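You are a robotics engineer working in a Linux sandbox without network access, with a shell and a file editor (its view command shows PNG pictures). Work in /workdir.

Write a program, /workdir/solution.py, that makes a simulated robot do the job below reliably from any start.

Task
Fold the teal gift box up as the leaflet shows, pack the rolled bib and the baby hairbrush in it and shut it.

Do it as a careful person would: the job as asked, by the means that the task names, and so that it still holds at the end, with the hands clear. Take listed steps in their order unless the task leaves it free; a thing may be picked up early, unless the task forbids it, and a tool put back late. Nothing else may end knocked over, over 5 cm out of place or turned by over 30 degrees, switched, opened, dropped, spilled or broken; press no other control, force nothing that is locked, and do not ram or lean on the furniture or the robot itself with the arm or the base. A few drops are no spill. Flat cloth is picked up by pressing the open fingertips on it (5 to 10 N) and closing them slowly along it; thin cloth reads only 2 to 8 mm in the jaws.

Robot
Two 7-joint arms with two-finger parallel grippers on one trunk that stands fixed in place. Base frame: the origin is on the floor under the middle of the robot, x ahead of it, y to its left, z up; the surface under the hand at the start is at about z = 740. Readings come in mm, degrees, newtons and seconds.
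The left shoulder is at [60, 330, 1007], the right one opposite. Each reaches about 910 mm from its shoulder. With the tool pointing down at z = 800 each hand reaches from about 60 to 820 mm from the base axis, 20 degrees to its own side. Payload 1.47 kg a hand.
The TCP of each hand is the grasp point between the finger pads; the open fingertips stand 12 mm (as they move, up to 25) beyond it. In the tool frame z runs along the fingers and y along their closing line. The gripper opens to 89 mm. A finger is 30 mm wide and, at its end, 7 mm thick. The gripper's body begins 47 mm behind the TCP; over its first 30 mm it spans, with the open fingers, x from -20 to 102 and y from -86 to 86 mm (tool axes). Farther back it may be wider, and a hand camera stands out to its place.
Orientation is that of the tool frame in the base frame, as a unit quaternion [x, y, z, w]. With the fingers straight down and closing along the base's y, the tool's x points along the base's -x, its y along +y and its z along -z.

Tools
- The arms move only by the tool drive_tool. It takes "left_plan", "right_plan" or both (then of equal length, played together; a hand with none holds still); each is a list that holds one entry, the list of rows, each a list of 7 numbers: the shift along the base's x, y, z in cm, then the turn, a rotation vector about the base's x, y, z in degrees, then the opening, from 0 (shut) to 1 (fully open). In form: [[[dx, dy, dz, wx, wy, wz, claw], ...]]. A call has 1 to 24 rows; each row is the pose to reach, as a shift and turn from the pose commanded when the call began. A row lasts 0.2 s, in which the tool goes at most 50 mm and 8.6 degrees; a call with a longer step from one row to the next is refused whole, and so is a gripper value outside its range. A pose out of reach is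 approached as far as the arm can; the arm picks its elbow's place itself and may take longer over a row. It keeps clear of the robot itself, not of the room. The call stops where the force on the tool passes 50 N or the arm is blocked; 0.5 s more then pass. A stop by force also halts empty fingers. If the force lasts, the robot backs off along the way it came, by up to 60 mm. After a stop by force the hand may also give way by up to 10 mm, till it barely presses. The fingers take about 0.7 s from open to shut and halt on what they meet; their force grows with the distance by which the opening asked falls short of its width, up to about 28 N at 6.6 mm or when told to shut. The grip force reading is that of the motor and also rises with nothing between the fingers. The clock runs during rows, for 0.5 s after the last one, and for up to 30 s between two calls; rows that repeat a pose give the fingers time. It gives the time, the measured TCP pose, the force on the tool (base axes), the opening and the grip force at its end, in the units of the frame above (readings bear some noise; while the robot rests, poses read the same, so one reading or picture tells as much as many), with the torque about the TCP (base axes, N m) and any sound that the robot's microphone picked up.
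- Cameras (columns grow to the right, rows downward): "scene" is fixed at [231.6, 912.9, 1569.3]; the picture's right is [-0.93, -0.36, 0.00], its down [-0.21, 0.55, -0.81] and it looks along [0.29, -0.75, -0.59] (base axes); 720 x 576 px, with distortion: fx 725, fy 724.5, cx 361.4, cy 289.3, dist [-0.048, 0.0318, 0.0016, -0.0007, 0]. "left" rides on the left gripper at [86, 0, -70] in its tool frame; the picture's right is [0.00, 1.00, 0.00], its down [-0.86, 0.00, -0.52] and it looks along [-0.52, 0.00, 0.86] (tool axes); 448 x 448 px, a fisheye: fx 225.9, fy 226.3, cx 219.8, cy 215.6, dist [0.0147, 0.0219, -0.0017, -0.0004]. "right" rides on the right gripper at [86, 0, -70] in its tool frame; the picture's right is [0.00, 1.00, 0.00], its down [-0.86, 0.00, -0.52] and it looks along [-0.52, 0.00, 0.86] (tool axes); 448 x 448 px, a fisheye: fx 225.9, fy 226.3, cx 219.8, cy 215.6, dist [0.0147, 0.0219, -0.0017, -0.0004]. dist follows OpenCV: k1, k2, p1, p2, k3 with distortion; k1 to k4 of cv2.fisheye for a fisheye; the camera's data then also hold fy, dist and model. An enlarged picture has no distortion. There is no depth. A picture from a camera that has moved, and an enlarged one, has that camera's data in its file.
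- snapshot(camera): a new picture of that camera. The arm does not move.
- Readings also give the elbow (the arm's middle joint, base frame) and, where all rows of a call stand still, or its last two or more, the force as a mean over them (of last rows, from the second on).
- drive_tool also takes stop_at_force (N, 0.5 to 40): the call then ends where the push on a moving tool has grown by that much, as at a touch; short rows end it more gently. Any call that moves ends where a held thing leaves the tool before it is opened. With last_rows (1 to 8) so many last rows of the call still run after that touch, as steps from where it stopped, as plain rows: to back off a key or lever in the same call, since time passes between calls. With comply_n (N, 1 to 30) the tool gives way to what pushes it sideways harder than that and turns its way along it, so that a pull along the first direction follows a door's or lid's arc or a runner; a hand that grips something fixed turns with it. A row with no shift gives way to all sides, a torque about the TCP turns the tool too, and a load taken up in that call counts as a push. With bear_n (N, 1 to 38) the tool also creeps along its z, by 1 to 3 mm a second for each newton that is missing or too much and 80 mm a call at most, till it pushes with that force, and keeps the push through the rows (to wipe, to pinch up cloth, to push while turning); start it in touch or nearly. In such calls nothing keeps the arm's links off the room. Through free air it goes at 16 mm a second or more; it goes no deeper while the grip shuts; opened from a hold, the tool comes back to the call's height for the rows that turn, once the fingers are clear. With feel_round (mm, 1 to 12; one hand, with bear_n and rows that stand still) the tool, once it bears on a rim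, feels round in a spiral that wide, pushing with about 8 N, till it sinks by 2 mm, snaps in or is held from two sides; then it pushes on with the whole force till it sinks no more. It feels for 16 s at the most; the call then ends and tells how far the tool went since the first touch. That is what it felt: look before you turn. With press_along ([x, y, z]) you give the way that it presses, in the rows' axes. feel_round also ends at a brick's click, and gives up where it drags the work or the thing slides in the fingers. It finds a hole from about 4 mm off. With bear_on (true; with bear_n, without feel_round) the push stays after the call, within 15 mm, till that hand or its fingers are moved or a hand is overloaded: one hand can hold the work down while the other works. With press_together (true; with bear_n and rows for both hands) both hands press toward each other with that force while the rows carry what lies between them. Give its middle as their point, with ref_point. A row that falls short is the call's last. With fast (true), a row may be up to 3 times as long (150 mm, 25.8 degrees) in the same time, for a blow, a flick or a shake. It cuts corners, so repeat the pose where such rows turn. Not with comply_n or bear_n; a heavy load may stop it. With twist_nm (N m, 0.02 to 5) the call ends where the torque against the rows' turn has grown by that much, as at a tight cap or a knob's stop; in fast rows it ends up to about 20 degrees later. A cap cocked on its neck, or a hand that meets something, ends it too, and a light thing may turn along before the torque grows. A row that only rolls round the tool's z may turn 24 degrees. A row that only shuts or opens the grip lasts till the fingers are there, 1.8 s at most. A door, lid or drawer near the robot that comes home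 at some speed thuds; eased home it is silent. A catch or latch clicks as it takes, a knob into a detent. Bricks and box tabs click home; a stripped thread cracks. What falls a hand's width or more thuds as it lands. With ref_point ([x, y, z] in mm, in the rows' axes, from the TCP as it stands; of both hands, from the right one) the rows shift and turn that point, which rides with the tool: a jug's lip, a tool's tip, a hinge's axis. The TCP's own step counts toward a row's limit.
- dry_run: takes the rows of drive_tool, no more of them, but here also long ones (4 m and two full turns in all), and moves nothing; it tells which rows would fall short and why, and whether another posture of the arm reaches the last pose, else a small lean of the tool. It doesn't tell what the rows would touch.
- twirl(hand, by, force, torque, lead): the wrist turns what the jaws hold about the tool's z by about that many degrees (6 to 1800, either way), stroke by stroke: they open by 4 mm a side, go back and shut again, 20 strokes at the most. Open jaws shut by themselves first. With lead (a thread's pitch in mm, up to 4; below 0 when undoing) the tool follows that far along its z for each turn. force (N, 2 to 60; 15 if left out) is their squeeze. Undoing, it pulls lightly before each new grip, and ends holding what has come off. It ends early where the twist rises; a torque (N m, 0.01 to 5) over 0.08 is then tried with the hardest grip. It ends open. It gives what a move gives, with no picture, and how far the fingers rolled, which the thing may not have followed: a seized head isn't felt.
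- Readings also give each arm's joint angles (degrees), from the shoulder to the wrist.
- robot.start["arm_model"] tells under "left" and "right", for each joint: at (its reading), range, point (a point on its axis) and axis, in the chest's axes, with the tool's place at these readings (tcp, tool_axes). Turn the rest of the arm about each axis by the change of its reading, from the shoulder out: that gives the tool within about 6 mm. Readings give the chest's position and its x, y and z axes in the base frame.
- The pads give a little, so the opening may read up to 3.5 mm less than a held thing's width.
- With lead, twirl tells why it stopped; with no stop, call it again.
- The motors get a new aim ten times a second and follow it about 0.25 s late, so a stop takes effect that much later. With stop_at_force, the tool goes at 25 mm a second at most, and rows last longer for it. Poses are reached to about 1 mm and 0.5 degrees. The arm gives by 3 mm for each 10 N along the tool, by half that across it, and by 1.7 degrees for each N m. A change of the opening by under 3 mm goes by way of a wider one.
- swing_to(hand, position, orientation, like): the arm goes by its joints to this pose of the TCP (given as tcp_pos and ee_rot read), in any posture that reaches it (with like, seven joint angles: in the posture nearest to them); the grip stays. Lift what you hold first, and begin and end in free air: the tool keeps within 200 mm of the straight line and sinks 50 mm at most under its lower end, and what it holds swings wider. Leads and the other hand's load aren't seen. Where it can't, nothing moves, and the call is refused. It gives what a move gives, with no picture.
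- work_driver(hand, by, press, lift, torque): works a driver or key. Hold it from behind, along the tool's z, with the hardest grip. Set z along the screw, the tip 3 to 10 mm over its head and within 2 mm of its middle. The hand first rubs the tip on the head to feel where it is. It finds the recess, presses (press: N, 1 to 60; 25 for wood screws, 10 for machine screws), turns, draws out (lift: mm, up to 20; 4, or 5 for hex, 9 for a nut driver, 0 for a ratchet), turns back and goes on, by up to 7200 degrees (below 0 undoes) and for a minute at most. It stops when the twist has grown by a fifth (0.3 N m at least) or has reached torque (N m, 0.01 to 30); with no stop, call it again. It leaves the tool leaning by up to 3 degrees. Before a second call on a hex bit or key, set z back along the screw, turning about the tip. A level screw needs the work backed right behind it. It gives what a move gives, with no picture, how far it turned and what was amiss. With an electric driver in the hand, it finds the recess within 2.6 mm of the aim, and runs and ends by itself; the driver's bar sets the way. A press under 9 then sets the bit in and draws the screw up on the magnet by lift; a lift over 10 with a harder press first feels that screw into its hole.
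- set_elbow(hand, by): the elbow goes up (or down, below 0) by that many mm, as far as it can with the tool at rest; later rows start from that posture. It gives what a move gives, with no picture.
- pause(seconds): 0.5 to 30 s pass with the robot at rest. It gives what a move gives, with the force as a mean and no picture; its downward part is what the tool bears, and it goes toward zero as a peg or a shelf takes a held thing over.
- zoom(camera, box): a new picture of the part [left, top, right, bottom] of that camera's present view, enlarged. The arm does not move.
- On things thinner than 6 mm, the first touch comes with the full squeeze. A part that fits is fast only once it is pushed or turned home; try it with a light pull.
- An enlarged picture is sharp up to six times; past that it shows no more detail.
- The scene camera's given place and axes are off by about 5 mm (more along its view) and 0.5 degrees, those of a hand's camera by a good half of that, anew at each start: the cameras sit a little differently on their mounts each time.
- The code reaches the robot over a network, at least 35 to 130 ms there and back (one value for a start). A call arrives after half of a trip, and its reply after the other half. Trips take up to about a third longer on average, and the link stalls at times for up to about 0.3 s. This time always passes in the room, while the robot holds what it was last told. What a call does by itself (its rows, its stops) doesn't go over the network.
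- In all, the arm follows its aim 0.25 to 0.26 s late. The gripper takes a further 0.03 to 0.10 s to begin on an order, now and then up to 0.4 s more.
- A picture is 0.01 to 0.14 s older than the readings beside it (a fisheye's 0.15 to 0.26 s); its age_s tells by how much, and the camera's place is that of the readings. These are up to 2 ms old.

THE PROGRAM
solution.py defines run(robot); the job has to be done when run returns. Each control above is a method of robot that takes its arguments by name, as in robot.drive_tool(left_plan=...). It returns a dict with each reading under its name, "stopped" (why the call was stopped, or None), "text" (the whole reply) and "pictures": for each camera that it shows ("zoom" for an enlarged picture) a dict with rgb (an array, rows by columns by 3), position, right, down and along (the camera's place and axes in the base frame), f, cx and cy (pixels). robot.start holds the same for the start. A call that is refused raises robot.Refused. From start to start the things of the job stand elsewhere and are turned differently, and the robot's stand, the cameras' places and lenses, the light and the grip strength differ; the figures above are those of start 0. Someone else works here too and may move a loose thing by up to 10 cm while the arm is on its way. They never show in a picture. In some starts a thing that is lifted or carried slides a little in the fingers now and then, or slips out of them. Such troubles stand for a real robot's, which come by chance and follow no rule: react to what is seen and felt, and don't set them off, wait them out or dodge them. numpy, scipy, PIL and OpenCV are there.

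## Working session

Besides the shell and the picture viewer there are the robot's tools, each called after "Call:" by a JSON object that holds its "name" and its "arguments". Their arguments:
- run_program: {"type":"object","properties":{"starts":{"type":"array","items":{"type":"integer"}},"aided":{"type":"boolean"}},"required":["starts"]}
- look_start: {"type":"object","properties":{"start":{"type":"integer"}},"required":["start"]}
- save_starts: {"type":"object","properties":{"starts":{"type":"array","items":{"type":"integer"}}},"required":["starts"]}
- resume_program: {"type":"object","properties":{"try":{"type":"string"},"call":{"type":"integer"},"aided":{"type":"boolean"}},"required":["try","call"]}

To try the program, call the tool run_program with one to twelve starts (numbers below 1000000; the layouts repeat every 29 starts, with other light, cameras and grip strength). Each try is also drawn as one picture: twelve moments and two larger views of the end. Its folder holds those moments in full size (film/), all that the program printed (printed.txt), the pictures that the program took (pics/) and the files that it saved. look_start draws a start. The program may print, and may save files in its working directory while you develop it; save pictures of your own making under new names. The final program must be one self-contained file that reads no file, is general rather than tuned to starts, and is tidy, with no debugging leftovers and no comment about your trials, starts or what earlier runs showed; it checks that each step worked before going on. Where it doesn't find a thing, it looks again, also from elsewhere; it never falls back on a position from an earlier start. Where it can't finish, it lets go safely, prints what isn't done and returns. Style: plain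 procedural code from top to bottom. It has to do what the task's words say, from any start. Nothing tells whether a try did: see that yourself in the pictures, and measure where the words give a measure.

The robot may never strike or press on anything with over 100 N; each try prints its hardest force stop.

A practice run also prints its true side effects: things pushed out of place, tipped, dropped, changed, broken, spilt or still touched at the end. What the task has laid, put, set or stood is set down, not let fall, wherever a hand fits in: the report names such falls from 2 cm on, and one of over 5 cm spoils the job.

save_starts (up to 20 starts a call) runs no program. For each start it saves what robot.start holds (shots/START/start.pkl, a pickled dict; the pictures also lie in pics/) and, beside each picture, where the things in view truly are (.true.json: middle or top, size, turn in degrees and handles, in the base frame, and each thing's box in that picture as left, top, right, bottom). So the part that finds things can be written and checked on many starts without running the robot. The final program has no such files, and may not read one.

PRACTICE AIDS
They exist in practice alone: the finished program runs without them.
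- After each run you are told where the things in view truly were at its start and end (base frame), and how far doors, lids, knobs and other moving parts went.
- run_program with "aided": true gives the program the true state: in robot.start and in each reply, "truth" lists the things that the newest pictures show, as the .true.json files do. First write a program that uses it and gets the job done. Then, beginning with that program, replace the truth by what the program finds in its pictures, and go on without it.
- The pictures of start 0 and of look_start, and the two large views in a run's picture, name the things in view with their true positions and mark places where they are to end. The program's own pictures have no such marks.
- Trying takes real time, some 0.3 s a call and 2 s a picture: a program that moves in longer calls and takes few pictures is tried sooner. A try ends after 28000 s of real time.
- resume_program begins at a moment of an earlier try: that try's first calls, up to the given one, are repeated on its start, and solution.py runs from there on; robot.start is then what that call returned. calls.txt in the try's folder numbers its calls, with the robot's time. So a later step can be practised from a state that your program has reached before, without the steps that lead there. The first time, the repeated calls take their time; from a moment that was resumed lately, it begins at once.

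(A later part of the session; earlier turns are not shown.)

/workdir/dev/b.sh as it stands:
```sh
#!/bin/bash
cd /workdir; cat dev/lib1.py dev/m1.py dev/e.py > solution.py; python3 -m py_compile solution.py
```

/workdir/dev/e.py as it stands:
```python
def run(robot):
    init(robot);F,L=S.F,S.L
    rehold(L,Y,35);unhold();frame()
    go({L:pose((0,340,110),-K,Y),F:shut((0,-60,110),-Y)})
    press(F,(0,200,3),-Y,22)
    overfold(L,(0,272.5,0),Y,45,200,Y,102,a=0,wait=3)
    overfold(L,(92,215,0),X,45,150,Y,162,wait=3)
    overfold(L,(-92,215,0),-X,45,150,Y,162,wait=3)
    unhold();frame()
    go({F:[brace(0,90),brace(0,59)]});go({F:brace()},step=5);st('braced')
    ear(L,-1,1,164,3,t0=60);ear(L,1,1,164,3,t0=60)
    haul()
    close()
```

View /workdir/tmp/a.png

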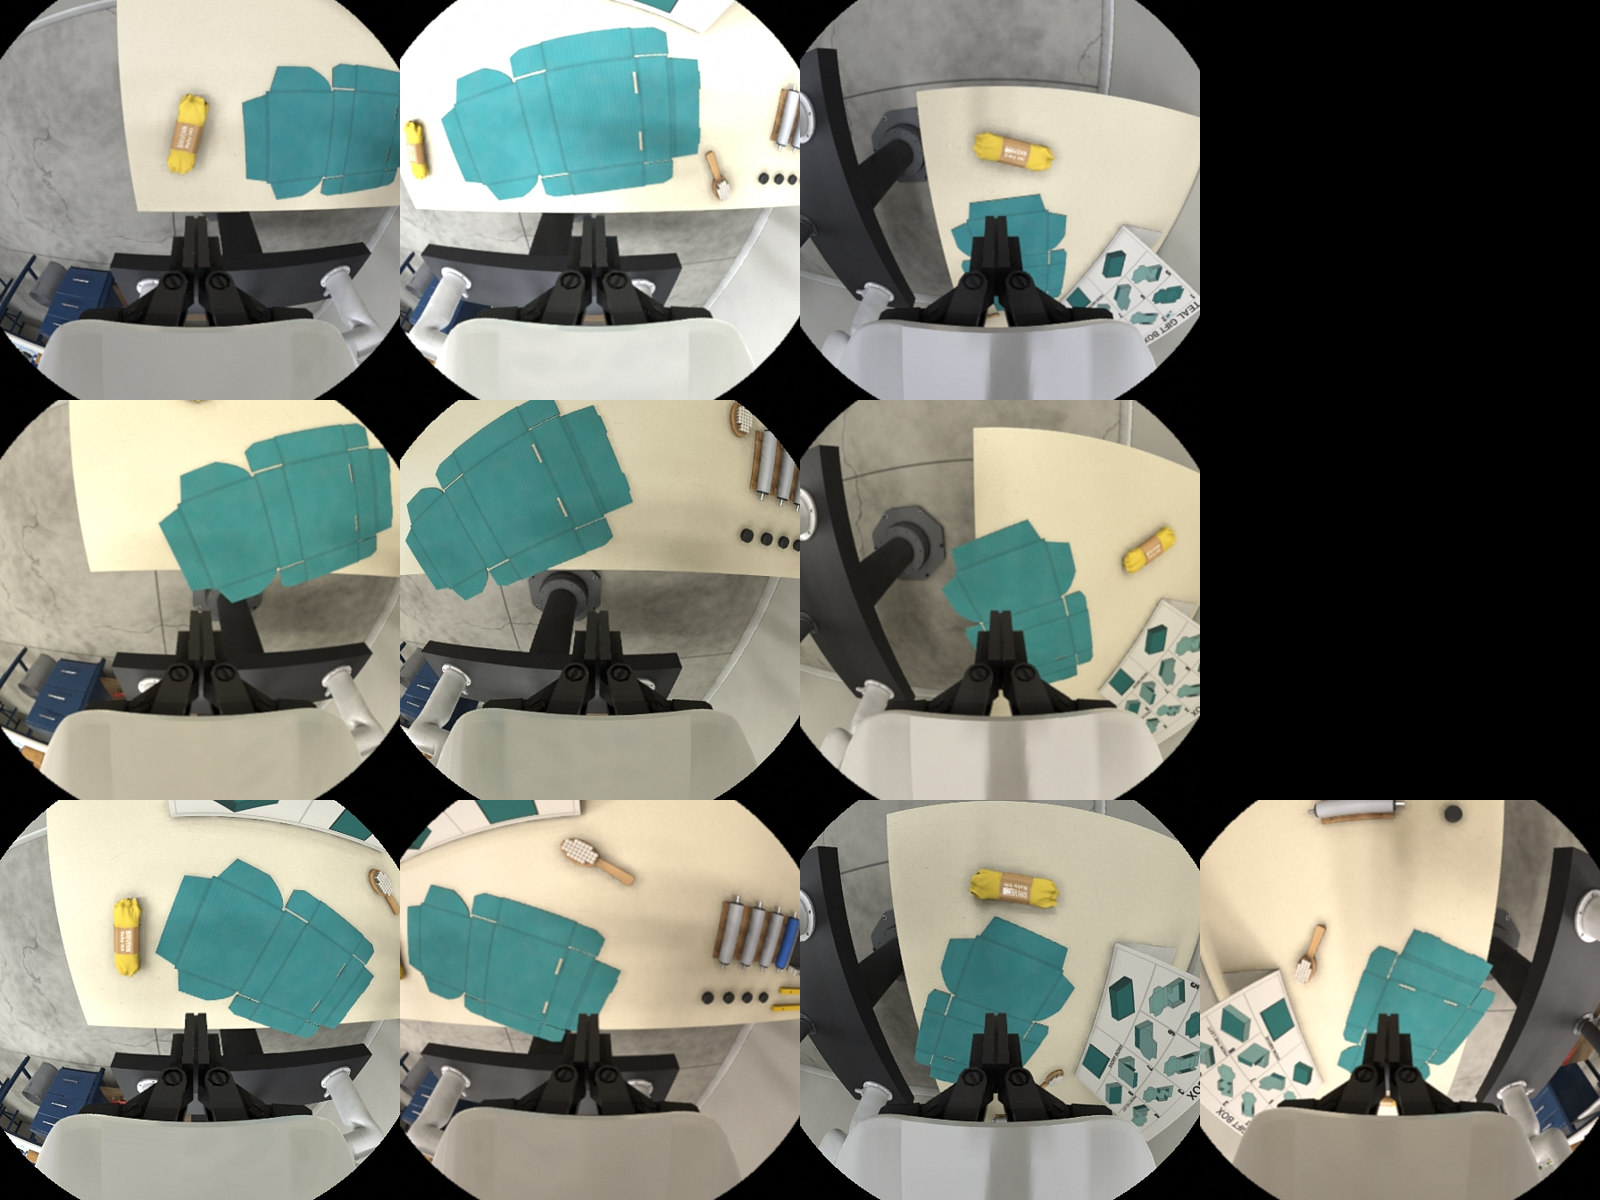

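```bash
cd /workdir; ls; cat b.sh; ls src dev; cat src/p1.py; cat src/hook.py; cat src/e.py
```

```text
__pycache__
b.sh
dev
pics
runs
shots
solution.py
src
start0
tmp
#!/bin/bash
cd /workdir; cat src/p[0-9].py src/hook.py src/e.py > solution.py; python3 -m py_compile solution.py; date +%T
dev:
b.sh
e.py
fitc.py
kin.py
l.sh
lay.py
lib0.py
lib1.py
m1.py
m1_047.py
mont.py
rect.py

src:
e.py
hook.py
p1.py
"""Fold the teal gift box, pack the rolled bib and the baby hairbrush in it and shut it.

Lengths are in mm, angles in degrees, forces in N. Most places are given in the box's
frame: its origin is on the table under the middle of the base, x points away from the
robot and y toward the lid. S.F is the hand at the front wall's end of the blank and S.L
the hand at the lid's end. One hand pins the card to the table while the other folds.
"""
import re
from collections import namedtuple
from types import SimpleNamespace

import cv2
import numpy as np
from scipy.optimize import least_squares
from scipy.spatial.transform import Rotation

HANDS = ("left", "right")
X, Y, Z = np.eye(3)
FULL_OPENING = 88.6
REACH = 712          # from the shoulder to the spot under the wrist
WRIST = 271          # from the fingertips to the wrist
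JOINT_GIVE = np.array([.83, .83, .87, 1.25, 1.2, 1.2, 1.2]) * 1e-6   # rad per N mm

Pose = namedtuple("Pose", "at turn opening")
S = SimpleNamespace()    # what the program knows at the moment


class Hitch(Exception):
    """A move or a step did not go as planned."""


def sin(a):
    return np.sin(np.radians(a))


def cos(a):
    return np.cos(np.radians(a))


def vec(*a):
    return np.array(a, float)


def unit(v):
    return v / np.linalg.norm(v, axis=-1, keepdims=True)


# ---------------------------------------------------------------- frames and poses

def box_axes(place):
    """The box frame's axes as columns, for a place (x, y, heading)."""
    c, s = cos(place[2]), sin(place[2])
    return np.array([[c, -s * S.side, 0], [s, c * S.side, 0], [0, 0, 1]])


def to_base(p, place=None):
    place = S.place if place is None else place
    return np.asarray(p, float) @ box_axes(place).T + (place[0], place[1], S.table)


def to_box(p, place=None):
    place = S.place if place is None else place
    return (np.asarray(p, float) - (place[0], place[1], S.table)) @ box_axes(place)


def finger_length(opening):
    """How far the fingertips stand beyond the TCP."""
    return np.sqrt(55 ** 2 - (opening / 2 - 8.6) ** 2) - 30


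def base_pose(tip, along, camera, opening=0):
    """Fingertips at tip, pointing along, the camera toward camera; all in the base frame."""
    z = unit(vec(*along))
    x = unit(camera - z * (camera @ z))
    turn = Rotation.from_matrix(np.column_stack([x, np.cross(z, x), z]))
    return Pose(tip - z * finger_length(opening), turn, opening)


def pose(tip, along, camera, opening=0):
    """As base_pose, in the box frame."""
    axes = box_axes(S.place)
    return base_pose(to_base(tip), axes @ along, axes @ camera, opening)


def lean(toward, angle):
    """The fingers' direction when the hand leans from upright toward a side."""
    return -Z * cos(angle) - toward * sin(angle)


def finger(p, toward, angle=25):
    """Shut fingers over p, leaning to the camera's side, their lowest corner at p's height."""
    return pose(vec(*p) + Z * 14 * sin(angle), lean(toward, angle), toward)


def outward(hand):
    """The box frame's direction toward this hand's own side."""
    return Y if hand == S.L else -Y


def shoulder(hand):
    chest = np.array(S.robot.start["chest axes"]).T
    return S.robot.start["chest position"] + chest @ S.robot.start["arm_model"][hand]["point"][0]


def measured(hand):
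    return Pose(vec(*S.last[hand + "_tcp_pos"]), Rotation.from_quat(S.last[hand + "_ee_rot"]),
                S.aim[hand].opening)


def width(hand):
    return S.last[hand + "_grip_width"]


def fingertip(hand):
    now = measured(hand)
    return to_box(now.at + now.turn.apply(Z * finger_length(min(width(hand), FULL_OPENING))))


def force(hand):
    return vec(*S.last[hand + "_force"]) @ box_axes(S.place)


def loaded(hand, target, load):
    """The pose to ask for so that the yielding arm stands at target with load on its fingertips."""
    model = S.robot.start["arm_model"][hand]
    turn, shift, points, axes = np.eye(3), np.zeros(3), [], []
    changes = np.radians(np.subtract(S.last[hand + "_joint angles"], model["at"]))
    for axis, point, change in zip(np.array(model["axis"]), np.array(model["point"]), changes):
        points.append(turn @ point + shift)
        axes.append(turn @ axis)
        step = Rotation.from_rotvec(unit(axis) * change).as_matrix()
        shift = shift + turn @ (point - step @ point)
        turn = turn @ step
    z = turn @ model["tool_axes"][2]
    jacobian = np.cross(axes, turn @ model["tcp"] + shift + 24 * z - points).T
    give = jacobian * JOINT_GIVE @ jacobian.T + .18 * np.eye(3) + .09 * np.outer(z, z)
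    return target._replace(at=target.at - give @ box_axes(S.place) @ load)


# ---------------------------------------------------------------- moving

def rows_through(start, targets, step, turn_step):
    rows = []
    for end in targets:
        turn = (end.turn * start.turn.inv()).as_rotvec()
        count = int(max(1, np.ceil(np.linalg.norm(end.at - start.at) / step - 1e-6),
                        np.ceil(np.degrees(np.linalg.norm(turn)) / turn_step - 1e-6)))
        rows += [Pose(start.at + (end.at - start.at) * t, Rotation.from_rotvec(turn * t) * start.turn,
                      end.opening) for t in np.arange(1, count + 1) / count]
        start = end
    return rows


def drive(rows, options):
    """One call of drive_tool; gives the number of rows done."""
    plans = {}
    for hand, poses in rows.items():
        aim = S.aim[hand]
        plans[hand + "_plan"] = [[[*map(float, (p.at - aim.at) / 10),
                                   *map(float, (p.turn * aim.turn.inv()).as_rotvec(degrees=True)),
                                   float(min(1, p.opening / FULL_OPENING))] for p in poses]]
    S.last = S.robot.drive_tool(**plans, **options)
    S.clicks += S.last["text"].count("click")
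    short = re.findall(r"(left|right) hand out of reach.*?row (\d+).*?short by ([\d.]+) mm and ([\d.]+)",
                       S.last["text"])
    ended = re.findall(r"stopped in row (\d+)", S.last["text"]) + [s[1] for s in short]
    done = min([len(p) for p in rows.values()] + [max(1, int(n)) for n in ended])
    for hand, poses in rows.items():
        S.aim[hand] = poses[done - 1]
    for hand, _, shift, turn in short:
        S.aim[hand] = loaded(hand, measured(hand), force(hand))
    if S.last["stopped"]:
        S.aim = {hand: measured(hand) for hand in HANDS}
    if any(float(shift) > 5 or float(turn) > 3 for _, _, shift, turn in short):
        raise Hitch("an arm could not reach")
    return done


def move(targets, step=45, turn_step=8, hold=0, free=False, **options):
    """Take the hands through their poses together. free: they end in the air, so that the
    measured poses can stand in for the asked ones. Gives True if stop_at_force ended it."""
    paths = {hand: [path] if isinstance(path, Pose) else path for hand, path in targets.items()}
    rows = {hand: rows_through(S.aim[hand], paths.get(hand, [S.aim[hand]]), step, turn_step)
            for hand in HANDS}
    count = max(map(len, rows.values())) + hold
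    rows = {hand: r + r[-1:] * (count - len(r)) for hand, r in rows.items()}
    driven = list(paths)
    while rows["left"]:
        done = drive({hand: rows[hand][:24] for hand in driven}, options)
        stop = S.last["stopped"]
        if stop and "left the tool" not in stop:
            if "stop_at_force" in options:
                return True
            raise Hitch("a hand was stopped: " + stop)
        if stop:
            driven = HANDS
            rows = {hand: r[:done] + r[done - 1:] for hand, r in rows.items()}
        rows = {hand: r[done:] for hand, r in rows.items()}
        if rows["left"]:
            rows = {hand: rows_through(S.aim[hand], r, 48, 8.4) for hand, r in rows.items()}
            count = max(map(len, rows.values()))
            rows = {hand: r + r[-1:] * (count - len(r)) for hand, r in rows.items()}
    if free:
        S.aim.update({hand: measured(hand) for hand in paths})
    return False


def swing(hand, target, posture):
    S.last = S.robot.swing_to(hand=hand, position=[float(v) for v in target.at],
                              orientation=[float(v) for v in target.turn.as_quat()],
                              like=[float(v) for v in posture])
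    S.aim[hand] = measured(hand)
    if S.last["stopped"]:
        raise Hitch("a hand was stopped: " + S.last["stopped"])


def wait(seconds):
    S.last = S.robot.pause(seconds=seconds)
    S.clicks += S.last["text"].count("click")


def begin(robot):
    S.robot, S.last, S.clicks = robot, robot.start, 0
    S.table, S.side, S.place = 740.0, 1, vec(0, 0, 0)
    S.F, S.L = "right", "left"
    S.aim = {hand: Pose(None, None, FULL_OPENING) for hand in HANDS}
    S.aim = {hand: measured(hand) for hand in HANDS}

import builtins, pickle
np.set_printoptions(precision=1, suppress=True, linewidth=200)
def log(*a):
    with open('log.txt','a') as f: builtins.print(*a,file=f)
TR={}
def truth():
    for t in S.last.get('truth',[]): TR[t['name'].replace('teal gift box ','')]=t
    return TR
_drive=drive
def drive(rows,options):
    try: return _drive(rows,options)
    finally:
        for l in S.last['text'].split('\n'):
            if 'reach' in l: log('   !',l[:5],l[-110:])
            elif ('stopped' in l and 'as was asked' not in l) or 'hear' in l: log('   !',l[:130])
def run(robot):
    begin(robot)
    W={'left':Y,'right':-Y}
    log(shoulder('left'),shoulder('right'))
    move({h:S.aim[h]._replace(at=vec(460,250*W[h][1],1030),opening=0) for h in HANDS},free=True)
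    for h in HANDS:
        swing(h,base_pose(vec(560,200*W[h][1],1000),-Z,X),[15,15,0,100,0,80,15]);log(S.last['time_s'],S.last[h+'_joint angles'])
    for h in HANDS: robot.snapshot(camera=h)
    move({h:base_pose(vec(520,250*W[h][1],1000),-Z,W[h]) for h in HANDS},free=True,hold=1)
    for h in HANDS: log(S.last['time_s'],S.last[h+'_joint angles'],S.last[h+'_elbow'])
    for h in HANDS: r=robot.snapshot(camera=h)
    log([ (t['name'],t['centre'],t['yaw']) for t in r['truth'] if t['name']=='teal gift box'])
```

```bash
cd /workdir; cat dev/m1.py; echo ------; cat dev/e.py; echo -----; cat dev/lib1.py
```

```text
def low(a): return 14*sn(a)
def shut(p,d,a=25):
    """Shut fingers leaning by a toward d, camera on that side, lowest corner at p's height."""
    return pose(V(*p)+K*low(a),lean(d,a),d)
def drag(O2,yaw2=0):
    F,L=S.F,S.L;P={F:(V(0,-165,3),-Y),L:(V(0,285,3),Y)};N=12
    go({h:[shut(p+K*60,d,20),shut(p+K*5,d,20)] for h,(p,d) in P.items()});sync(F,L)
    at=lambda h:shut(*P[h],20)
    go({h:[at(h),under(h,at(h),K*N)] for h in P},step=5);st('pressed')
    def stage(c2,a):
        c1=W((0,60,0));A1=S.A;T={F:[],L:[]};old={h:at(h)[0] for h in P}
        for t in np.linspace(0,1,int(max(np.linalg.norm(c2-c1)/15,abs(a)*225/15))+3)[1:]:
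            S.A=Rot.from_euler('z',a*t).as_matrix()@A1;S.O=c1+(c2-c1)*t-S.A@V(0,60,0)
            for h in P:
                v=S.A.T@(at(h)[0]-old[h]);old[h]=at(h)[0]
                T[h].append(under(h,at(h),K*N-.37*N*v/(np.linalg.norm(v)+1e-9)))
        go({h:T[h]+[under(h,at(h),K*N)] for h in P});st('dragged')
    stage(W((0,60,0)),np.radians(yaw2)-np.arctan2(S.A[1,0],S.A[0,0]))
    stage(O2+S.A@V(0,60,0),0)
    go({h:[at(h),shut(p+K*70,d,20)] for h,(p,d) in P.items()});sync(F,L);st('up');frame()
def press(h,p,d,a=25,N=25):
    p=V(*p)
    go({h:[shut(p+K*70,d,a),shut(p+K*5,d,a)]});sync(h)
    S.hold=(h,p,d,a,N)
    go({h:[shut(p,d,a),held()]},step=6);st('held')

def held(f=(0,0,0),N=None):
    h,p,d,a,N0=S.hold
    return under(h,shut(p,d,a),V(*f)+K*(N or N0))
def slide(v):
    h,p,d,a,N=S.hold;v=V(*v);f=-3.5*v/np.linalg.norm(v);a0=[held(N=10),held(f,10)];S.O=S.O+S.A@v
    go({h:a0+[held(f,10),held(N=10),held()]},step=10);reframe();st('slid')
def reframe():
    h,p,d,a,N=S.hold;q=W(p);d=S.A@d;frame();S.hold=(h,B(q),S.A.T@d,a,N)
def unhold():
    h,p,d,a,N=S.hold
    go({h:[shut(p,d,a),shut(p+K*80,d,a)]},step=20);sync(h)
def crack(P,at,n,corner,M,end,elastic,N=16):
    """Friction lift of a flat panel's edge: corner(t) is the edge's place at angle t."""
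    H=S.hold[0];u0=corner(0)[0]+6;Lp=np.linalg.norm(corner(60)-corner(0));trim=0
    go({P:[at(u0+9,60),at(u0+9,3)]});sync(P)
    for k in range(4):
        def lean_on(N): return {P:under(P,at(u0-trim,0),K*2+n*N),H:held(-n*N*.7)}
        go({P:[at(u0+7,1),at(u0+6,0),under(P,at(u0+5,0),K*2),under(P,at(u0+2,0),K*2+n),lean_on(2)[P]],H:held()})
        go(lean_on(N*.6),step=2,hold=2);st('touch')
        trim+=np.clip((N*.6-force(P)@n)/1.4,-4,4)
        go(lean_on(N),step=2,hold=2);st('edge %.1f'%trim)
        ok=True
        for ts in ([0,1,2,4,6,9,12,16,20,25,30],np.linspace(30,end,5)[1:]):
            TP,TH=[],[]
            for t in ts:
                g=t-np.degrees(np.arcsin(M*min(1,t/elastic)/N/Lp));f=N*(n*cs(g)+K*sn(g));u,z=corner(t)
                TP.append(under(P,at(u+6-trim-sn(t),z),f));TH.append(held(-n*(f@n)*.7))
            go({P:TP,H:TH},hold=2);st('first')
            if force(P)@f/N<4: ok=ts[0]>0;break
        go({P:[at(u0-trim+8,z-5),at(u0-trim+16,4)],H:held()},step=15);sync(P);st('rest')
        if ok: return
def overfold(P,hp,n,Lp,M,d,end,a=20,wait=0,x=None,first=48,elastic=16):
    hp=V(*hp);n=V(*n);H=S.hold[0]
    at=(lambda u,z:shut(hp+n*u+K*z,d,a)) if a else (lambda u,z:pose(hp+n*(u+9)+K*z,-K,n))
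    corner=lambda t,r=Lp:V(r*cs(t)+1.5*sn(t),1.5+r*sn(t)-1.5*cs(t))
    crack(P,at,n,corner,M,first,elastic)
    def arc(t):
        u,z=corner(t,np.interp(t,[80,110],[Lp,Lp-11]))
        f=n*M/max(z,35) if t<60 else (n*sn(t)-K*cs(t))*M/np.hypot(u,z)
        return under(P,at(u+np.interp(t,[60,85],[12,6]),max(3,z-np.interp(t,[60,85,110],[14,11,0]))),f)
    go({P:[arc(t) for t in (15,22,30,37,44,52,60)]},hold=2);st('60')
    go({P:[arc(t) for t in list(range(70,end-5,10))+[end-4,end]]},hold=2);st('end')
    if wait: pause(wait);st('end')
    go({P:[arc(t) for t in range(end-20,min(90,end-45),-15)]+[at(max(24,corner(end*.45)[0]+14),47),at(max(24,corner(end*.45)[0]+14),100)]});sync(P);st('free')
def ear(P,sx,sy,end=148,wait=2,a=20,t0=-20):
    hp=V(sx*98,sy*73.4,0)
    def at(t,gap=0,up=0):
        e=Y*sy*cs(t)-X*sx*sn(t);m=Y*sy*sn(t)+X*sx*cs(t);r=np.interp(t,[20,45,90,145],[49,44,41,36])
        s=max(15*abs(m[1])+6*abs(m[0]),7*abs(m[1])+13*abs(m[0]))
        return shut(hp+e*r+m*(1.5+s+gap)+K*(up+np.interp(t,[-20,45,90],[4,10,12])),Y*sy,a)
    go({P:[at(t0,gap=14,up=70),at(t0,gap=14)]});sync(P)
    for ts in ([-20,-10,0,10,20,30],[45,60,75,90],[105,120,135,148,(148+end)/2,end]):
        if ts[-1]>t0: go({P:[at(t) for t in ts if t>=t0]});st('ear%d'%ts[-1],[P])
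    pause(wait)
    go({P:[at(t) for t in (150,130,110,90,70)]+[at(65,up=70)]});sync(P);st('free',[P])
def look():
    S.robot.snapshot(camera=S.F)
def front():
    P,H=S.F,S.hold[0];n=-Y;M=225
    at=lambda u,z:pose((0,-76.5-u-9,z),-K,-Y)
    def chain(a,b,r=50):
        c=min(b/2,20);return V(53*cs(a)+7*cs(a+b-c)+r*cs(a+b)+1.5*sn(a+b),1.5+53*sn(a)+7*sn(a+b-c)+r*sn(a+b)-1.5*cs(a+b))
    crack(P,at,n,lambda t:chain(0,t),M,42,28,N=14)
    def edge(a,b):
        u,z=chain(a,b);return under(P,at(u+6,max(2,z-14)),n*M/max(z,35)*min(1,b/30))
    def face(a,b,r=36):
        u,z=chain(a,b,r);return under(P,at(u+6,z),(n*sn(a+b)-K*cs(a+b))*M/(r+7))
    go({P:[edge(0,12),edge(2,22),edge(6,32),edge(10,42)],H:held(-n*3)},step=6,hold=1);st('42')
    go({P:[edge(10,55),edge(10,68),face(10,80)]},step=6,hold=1);st('80')
    go({P:[face(8,95),face(5,110),face(0,125)],H:held()},step=6,hold=1);st('125')
    go({P:[face(0,140),face(0,155),face(0,165)]},step=6,hold=1);st('165');look()
    pause(6);st('165')
    go({P:[face(0,b) for b in (145,125,105,85)]+[at(85,50),at(85,95)]});sync(P);st('free');look()
def pinch():
    P=S.F
    def at(t,w,up=0):
        z=lean(Y,t*.5)
        return pose(V(0,-76.5-53*cs(t),1.5+53*sn(t))-z*(32+up),z,X,w)
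    def grip(y,z,w,a):
        """outer fingertip's inner edge at (y,z), tool leaning a outward"""
        return pose(V(0,y,z)+w/2*V(0,cs(a),sn(a)),lean(-Y,a),X,w)
    go({P:[at(0,50,50),at(0,50)]});go({P:at(0,0)},hold=4);st('grip')
    go({P:[at(t,0) for t in (4,10,18,26,34,40)]},hold=3);st('40')
    go({P:[at(t,0) for t in (30,20)]})
    go({P:grip(-155,40,88,5)},step=8);go({P:grip(-138,4,88,15)},step=10);st('behind')
    def push(t,w=88):
        a=np.interp(t,[20,60],[15,30]);r=np.interp(t,[15,60],[53,42]);drop=np.interp(t,[15,60],[11,0])
        return under(P,grip(-76.5-r*cs(t)-1.5*sn(t)+drop*np.tan(np.radians(a))*.5,1.5+r*sn(t)-drop,w,a),(-Y*sn(t)-K*cs(t))*4)
    go({P:[push(t) for t in (15,22,30,38,46,54,62)]},step=8,hold=1);st('62');look()
    go({P:[push(t) for t in (68,74)]},step=8,hold=1);st('74')
    go({P:[push(78,w) for w in (75,60,48)]},step=8,hold=2);st('over');look()
    for g in ((-85,36,46,25),(-84,32,44,21),(-83,27,42,16),(-81,21,37,9),(-79,16,28,0),(-78,13,20,0),(-78,12,14,0)):
        go({P:under(P,grip(*g),K*4)},step=4,rstep=3,hold=1);st('down');look()
        if np.linalg.norm(force(P))>22: break
    else:
        go({P:[grip(-73,12,0,0)]},hold=4);st('shut');look()
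    go({P:off(S.cmd[P],(0,0,0),45)},hold=2);st('open');go({P:pose((0,-73,90),-K,X,40)});sync(P);st('free');look()
def nudge(P,sx,y=-50):
    at=lambda x,z:pose((sx*(x+15),y,z),-K,X)
    go({P:[at(118,90),at(118,38),at(104,38)]});go({P:at(96.5,38)},step=3,hold=2);st('nudge')
    go({P:[at(118,38),at(118,90)]});sync(P);st('nudged')
def rehold(h,d,N=25):
    t=tip(h);S.hold=(h,V(t[0],t[1],3),d,25,N)
def rehold(h,d,N=25):
    t=tip(h);S.hold=(h,V(t[0],t[1],3),d,25,N);S.cmd[h][:2]=under(h,S.cmd[h],force(h))[:2]
def brace(N=18,z=56):
    return under(S.F,shut((0,-61.5,z),-Y),K*N)
def haul(sx=-1,end=62):
    L=S.L
    def at(b,w,up=0):
        e=Y*cs(b)+K*sn(b);m=-Y*sn(b)+K*cs(b);z=lean(Y,22-.7*b)
        return pose(V(sx*91,76.5,1.5)+e*140+m*20-z*up,z,Y,w)
    go({L:[at(0,45,80),at(0,45)]});go({L:at(0,0)},hold=4);st('grip')
    go({L:[at(b,0) for b in np.linspace(0,end,12)[1:]]},hold=2);pause(2);st('hauled')
    go({L:at(end,45)},hold=2);go({L:at(end,45,50)});st('free')
def lidpush(phi,deep=0):
    a=np.interp(phi,[30,66],[25,0]);r=np.interp(phi,[0,40],[95,52])
    if phi>=0: n=Y*cs(phi)+K*sn(phi);q=V(0,76.5-r*sn(phi),54.5+r*cs(phi))
    else:
        b=90+phi;n=Y*sn(b)-K*cs(b);q=V(0,76.5,1.5)+(Y*cs(b)+K*sn(b))*np.interp(b,[65,90],[174,53+r])
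        if b<65: q=V(0,76.5,1.5)+(Y*cs(b)+K*sn(b))*196+lean(Y,a)*22
    return under(S.L,pose(q+n*(1.5-deep)+(Y*cs(a)-K*sn(a))*15,lean(Y,a),Y),n*200/r*(phi>0))
def tuck(y,z,a=15):
    return pose(V(0,y,z)-(Y*cs(a)+K*sn(a))*15,lean(-Y,a),-Y)
def close():
    F,L=S.F,S.L
    go({L:[shut((0,250,230),Y),shut((0,320,170),Y),shut((0,320,15),Y)]});st('behind')
    for ph in ([-80,-70,-60,-50,-40],[-30,-20,-10,0],[10,20,30,40]):
        go({L:[lidpush(p) for p in ph]},step=20,hold=1);st('push%d'%ph[-1])
    go({F:[brace(0),brace(0,62),tuck(-88,70,25),tuck(-84,45,25),tuck(-79,35,25)]},step=20);st('backed')
    go({L:[lidpush(p) for p in (46,52,58,62,66)]},step=8,hold=1);st('66');look()
    go({F:[tuck(-105,60,20),tuck(-102,76)]},step=20);st('ready')
    for y,z in ((-90,73),(-82,70),(-74,68),(-64,67)):
        go({F:under(F,tuck(y,z),-Y*3)},step=4,hold=1);st('tuck');look()
    for p in (70,74,78):
        go({L:lidpush(p)},step=2,hold=1);st('in%d'%p);look()
    go({F:tuck(-110,75)});st('Foff')
    go({L:[lidpush(p) for p in (82,86,90)]},step=2,hold=1);st('90')
    go({L:lidpush(90,5)},step=2,hold=2);st('press');pause(5);look()
    go({L:[lidpush(90),lidpush(90,-6),lidpush(90,-60)]},step=8);st('release');pause(5);st('later');look()
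------
def run(robot):
    init(robot);F,L=S.F,S.L
    rehold(L,Y,35);unhold();frame()
    go({L:pose((0,340,110),-K,Y),F:shut((0,-60,110),-Y)})
    press(F,(0,200,3),-Y,22)
    overfold(L,(0,272.5,0),Y,45,200,Y,102,a=0,wait=3)
    overfold(L,(92,215,0),X,45,150,Y,162,wait=3)
    overfold(L,(-92,215,0),-X,45,150,Y,162,wait=3)
    unhold();frame()
    go({F:[brace(0,90),brace(0,59)]});go({F:brace()},step=5);st('braced')
    ear(L,-1,1,164,3,t0=60);ear(L,1,1,164,3,t0=60)
    haul()
    close()
-----
import numpy as np, time, pickle, cv2, builtins
from scipy.spatial.transform import Rotation as Rot
np.set_printoptions(precision=1, suppress=True, linewidth=200)
HANDS=('left','right')
class S: pass
def log(*a):
    with open('log.txt','a') as f: builtins.print(*a,file=f)
def sn(a): return np.sin(np.radians(a))
def cs(a): return np.cos(np.radians(a))
def V(*a): return np.array(a,float)
X,Y,K=np.eye(3)
def meas(h):
    return V(*S.last[h+'_tcp_pos']),Rot.from_quat(S.last[h+'_ee_rot'])
def sync(*hs):
    for h in hs: S.cmd[h][:2]=meas(h)
def init(robot):
    S.robot=robot; S.last=robot.start
    S.cmd={h:[*meas(h),min(1,max(0,robot.start[h+'_grip_width']/88.6))] for h in HANDS}
    for h in HANDS:
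        if S.cmd[h][2]<.05: S.cmd[h][2]=0
    S.parts={};S.model=robot.start.get('arm_model') or MODEL0
    frame()
    S.F,S.L=('right','left') if S.A[1,1]>0 else ('left','right')
def parts():
    for t in S.last.get('truth',[]): S.parts[t['name'].replace('teal gift box ','')]=t
    return S.parts
def frame():
    P=parts();t=P['teal gift box'];S.O=V(*t['centre'][:2],740.)
    by=Rot.from_euler('z',t['yaw'],degrees=True).apply(Y);bx=np.cross(by,K)
    S.A=np.column_stack([bx*np.sign(bx[0]),by,K])
def W(p): return S.O+S.A@V(*p)
def B(p): return S.A.T@(V(*p)-S.O)
def tipz(w): return np.sqrt(55**2-(w/2-8.6)**2)-30.0
def pose(tip,z,x,w=0):
    z=S.A@V(*z);z/=np.linalg.norm(z);x=S.A@V(*x);x=x-z*(x@z);x/=np.linalg.norm(x)
    return (W(tip)-z*tipz(w),Rot.from_matrix(np.column_stack([x,np.cross(z,x),z])),w/88.6)
def lean(d,a): return -K*cs(a)-V(*d)*sn(a)
def rows(a,targets,step=45,rstep=8):
    out=[]
    for b in targets:
        w=(b[1]*a[1].inv()).as_rotvec()
        n=max(1,int(np.ceil(np.linalg.norm(b[0]-a[0])/step-1e-6)),int(np.ceil(np.degrees(np.linalg.norm(w))/rstep-1e-6)))
        out+=[(a[0]+(b[0]-a[0])*t,Rot.from_rotvec(w*t)*a[1],b[2]) for t in np.arange(1,n+1)/n];a=b
    return out
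def plan(h,P):
    p0,R0,_=S.cmd[h]
    return [[[*map(float,(p-p0)/10),*map(float,np.degrees((R*R0.inv()).as_rotvec())),float(min(1,g))] for p,R,g in P]]
def go(tg,step=45,rstep=8,hold=0,**kw):
    P={h:rows(S.cmd[h],[t] if isinstance(t[0],np.ndarray) else t,step,rstep) for h,t in tg.items()}
    n=max(map(len,P.values()))+hold
    P={h:p+[p[-1]]*(n-len(p)) for h,p in P.items()}
    for i in range(0,n,24):
        r=S.robot.drive_tool(**{h+'_plan':plan(h,p[i:i+24]) for h,p in P.items()},**kw);S.last=r
        for l in r['text'].split('\n'):
            if 'reach' in l: log('   !',l[:5],l[-110:])
            elif ('stopped' in l and 'as was asked' not in l) or 'sound' in l or 'hear' in l: log('   !',l[:260])
        for h,p in P.items():
            S.cmd[h]=list(p[i:i+24][-1])
            if r['stopped'] or 'as far as the arm can' in r['text']: sync(h)
        with open('rec.txt','a') as f:
            for h in HANDS: builtins.print(int(h=='left'),*S.cmd[h][0],*S.cmd[h][1].as_quat(),*r[h+'_tcp_pos'],*r[h+'_ee_rot'],*r[h+'_force'],*r[h+'_ft_torque'],*r[h+'_joint angles'],r[h+'_grip_width'],file=f)
        if r['stopped']: break
    return r
def off(p,d,w=None): return (p[0]+S.A@V(*d),p[1],p[2] if w is None else w/88.6)
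def swing(h,p,like=None):
    kw={} if like is None else dict(like=list(map(float,like)))
    S.last=S.robot.swing_to(hand=h,position=list(map(float,p[0])),orientation=list(map(float,p[1].as_quat())),**kw)
    S.cmd[h][:2]=p[:2]
def pause(t): S.last=S.robot.pause(seconds=t)
def tip(h):
    p,R=meas(h);return B(p+R.apply([0,0,tipz(S.last[h+'_grip_width'])]))
def force(h): return S.A.T@V(*S.last[h+'_force'])
def angles():
    return ' '.join('%s=%.0f'%(''.join(w[0] for w in k.split()) if k!='lid' else 'lid',t['now']) for k,t in sorted(parts().items()) if 'now' in t and abs(t['now'])>1.5)
def ang(n): return parts()[n]['now']
def st(tag='',hs=None):
    r=S.last;s=tag+' t%.0f'%r['time_s']
    for h in hs or (S.F,S.L):
        s+='|%s %.1f %.1f %.1f F %.0f %.0f %.0f'%('F' if h==S.F else 'L',*tip(h),*force(h))+(' w%.1f g%.0f'%(r[h+'_grip_width'],r[h+'_grip_force']) if r[h+'_grip_width']>1 else '')
    b=parts().get('teal gift box')
    s+='|box %.0f %.0f %.0f y%.0f t%.0f'%(*B(b['centre']),b['yaw'],b['tilt'])
    log(s,angles())
def proj(c,P):
    P=np.atleast_2d(np.array(P,float))-np.array(c['position'])
    x,y,z=P@np.array(c['right']),P@np.array(c['down']),P@np.array(c['along'])
    m=c.get('model');d=c.get('dist')
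    if m=='fisheye':
        r=np.hypot(x,y)+1e-9;t=np.arctan2(r,z);td=t*(1+d[0]*t**2+d[1]*t**4+d[2]*t**6+d[3]*t**8)
        a,b=x/r*td,y/r*td
    else:
        a,b=x/z,y/z
        if d is not None:
            r2=a*a+b*b;k=1+d[0]*r2+d[1]*r2**2+d[4]*r2**3
            a,b=a*k+2*d[2]*a*b+d[3]*(r2+2*a*a),b*k+d[2]*(r2+2*b*b)+2*d[3]*a*b
    return np.column_stack([c['f']*a+c['cx'],c.get('fy',c['f'])*b+c['cy']])
def snap(half=170,P=(0,0,30)):
    if not hasattr(S,'scene'): S.scene=S.robot.start['pictures'].get('scene') or S.robot.snapshot(camera='scene')['pictures']['scene']
    c=S.scene;P=W(P)
    u,v=proj(c,P)[0];s=c['f']*half/np.linalg.norm(P-c['position']);H,Wd=c['rgb'].shape[:2]
    return S.robot.zoom(camera='scene',box=[int(max(0,u-s*Wd/H)),int(max(0,v-s)),int(min(Wd,u+s*Wd/H)),int(min(H,v+s))])
MODEL0={'left': {'at': [28.92, -2.11, 3.33, 107.65, 0.12, 74.47, -147.77], 'range': [[-175.0, 175.0], [-116.0, 118.0], [-175.0, 175.0], [-3.0, 181.0], [-175.0, 175.0], [-95.0, 178.0], [-175.0, 175.0]], 'point': [[60.0, 330.0, 0.0], [60.0, 330.0, 0.0], [50.5, 335.2, 292.8], [94.9, 307.2, 294.7], [391.6, 120.1, 277.7], [391.6, 120.1, 277.7], [455.9, 79.6, 180.6]], 'axis': [[0.0, 0.0, -1.0], [0.4836, 0.8753, 0.0], [0.0323, -0.0178, -0.9993], [0.5336, 0.8458, 0.0021], [-0.8152, 0.5136, 0.2679], [0.5331, 0.8461, 0.0001], [0.0001, -0.0001, 1.0]], 'slides': [False, False, False, False, False, False, False], 'tcp': [455.9, 79.6, 30.9], 'tool_axes': [[-1.0, -0.0003, 0.0001], [-0.0003, 1.0, 0.0001], [-0.0001, 0.0001, -1.0]]}, 'right': {'at': [75.16, -30.02, -62.24, 123.47, -27.5, 73.55, -155.19], 'range': [[-175.0, 175.0], [-116.0, 118.0], [-175.0, 175.0], [-3.0, 181.0], [-175.0, 175.0], [-95.0, 178.0], [-175.0, 175.0]], 'point': [[60.0, -330.0, 0.0], [60.0, -330.0, 0.0], [22.4, -471.7,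 253.7], [72.8, -463.2, 265.9], [403.6, -349.5, 234.9], [403.6, -349.5, 234.9], [472.6, -317.6, 137.9]], 'axis': [[0.0, 0.0, 1.0], [-0.9666, 0.2562, 0.0], [-0.1282, -0.4837, 0.8658], [-0.2539, 0.8599, 0.4428], [0.8704, 0.4028, -0.2831], [-0.42, 0.9075, -0.0001], [0.0002, 0.0, -1.0]], 'slides': [False, False, False, False, False, False, False], 'tcp': [472.6, -317.6, -11.9], 'tool_axes': [[-1.0, -0.0004, -0.0002], [-0.0004, 1.0, 0.0], [0.0002, 0.0, -1.0]]}}

def fk(h,q):
    m=S.model[h];R=np.eye(3);t=np.zeros(3);pts=[];axs=[]
    for a,p,d in zip(np.array(m['axis']),np.array(m['point']),np.radians(np.array(q)-m['at'])):
        pts.append(R@p+t);axs.append(R@a)
        Q=Rot.from_rotvec(a/np.linalg.norm(a)*d).as_matrix()
        t=t+R@(p-Q@p);R=R@Q
    return R@m['tcp']+t,R@np.array(m['tool_axes']).T,np.array(pts),np.array(axs)
def under(h,p,f):
    t,R,P,A=fk(h,S.last[h+'_joint angles']);z=R[:,2];J=np.cross(A,t+24*z-P).T
    C=J*V(.83,.83,.87,1.25,1.2,1.2,1.2)*1e-6@J.T+.18*np.eye(3)+.09*np.outer(z,z)
    return (p[0]-C@S.A@V(*f),p[1],p[2])
```

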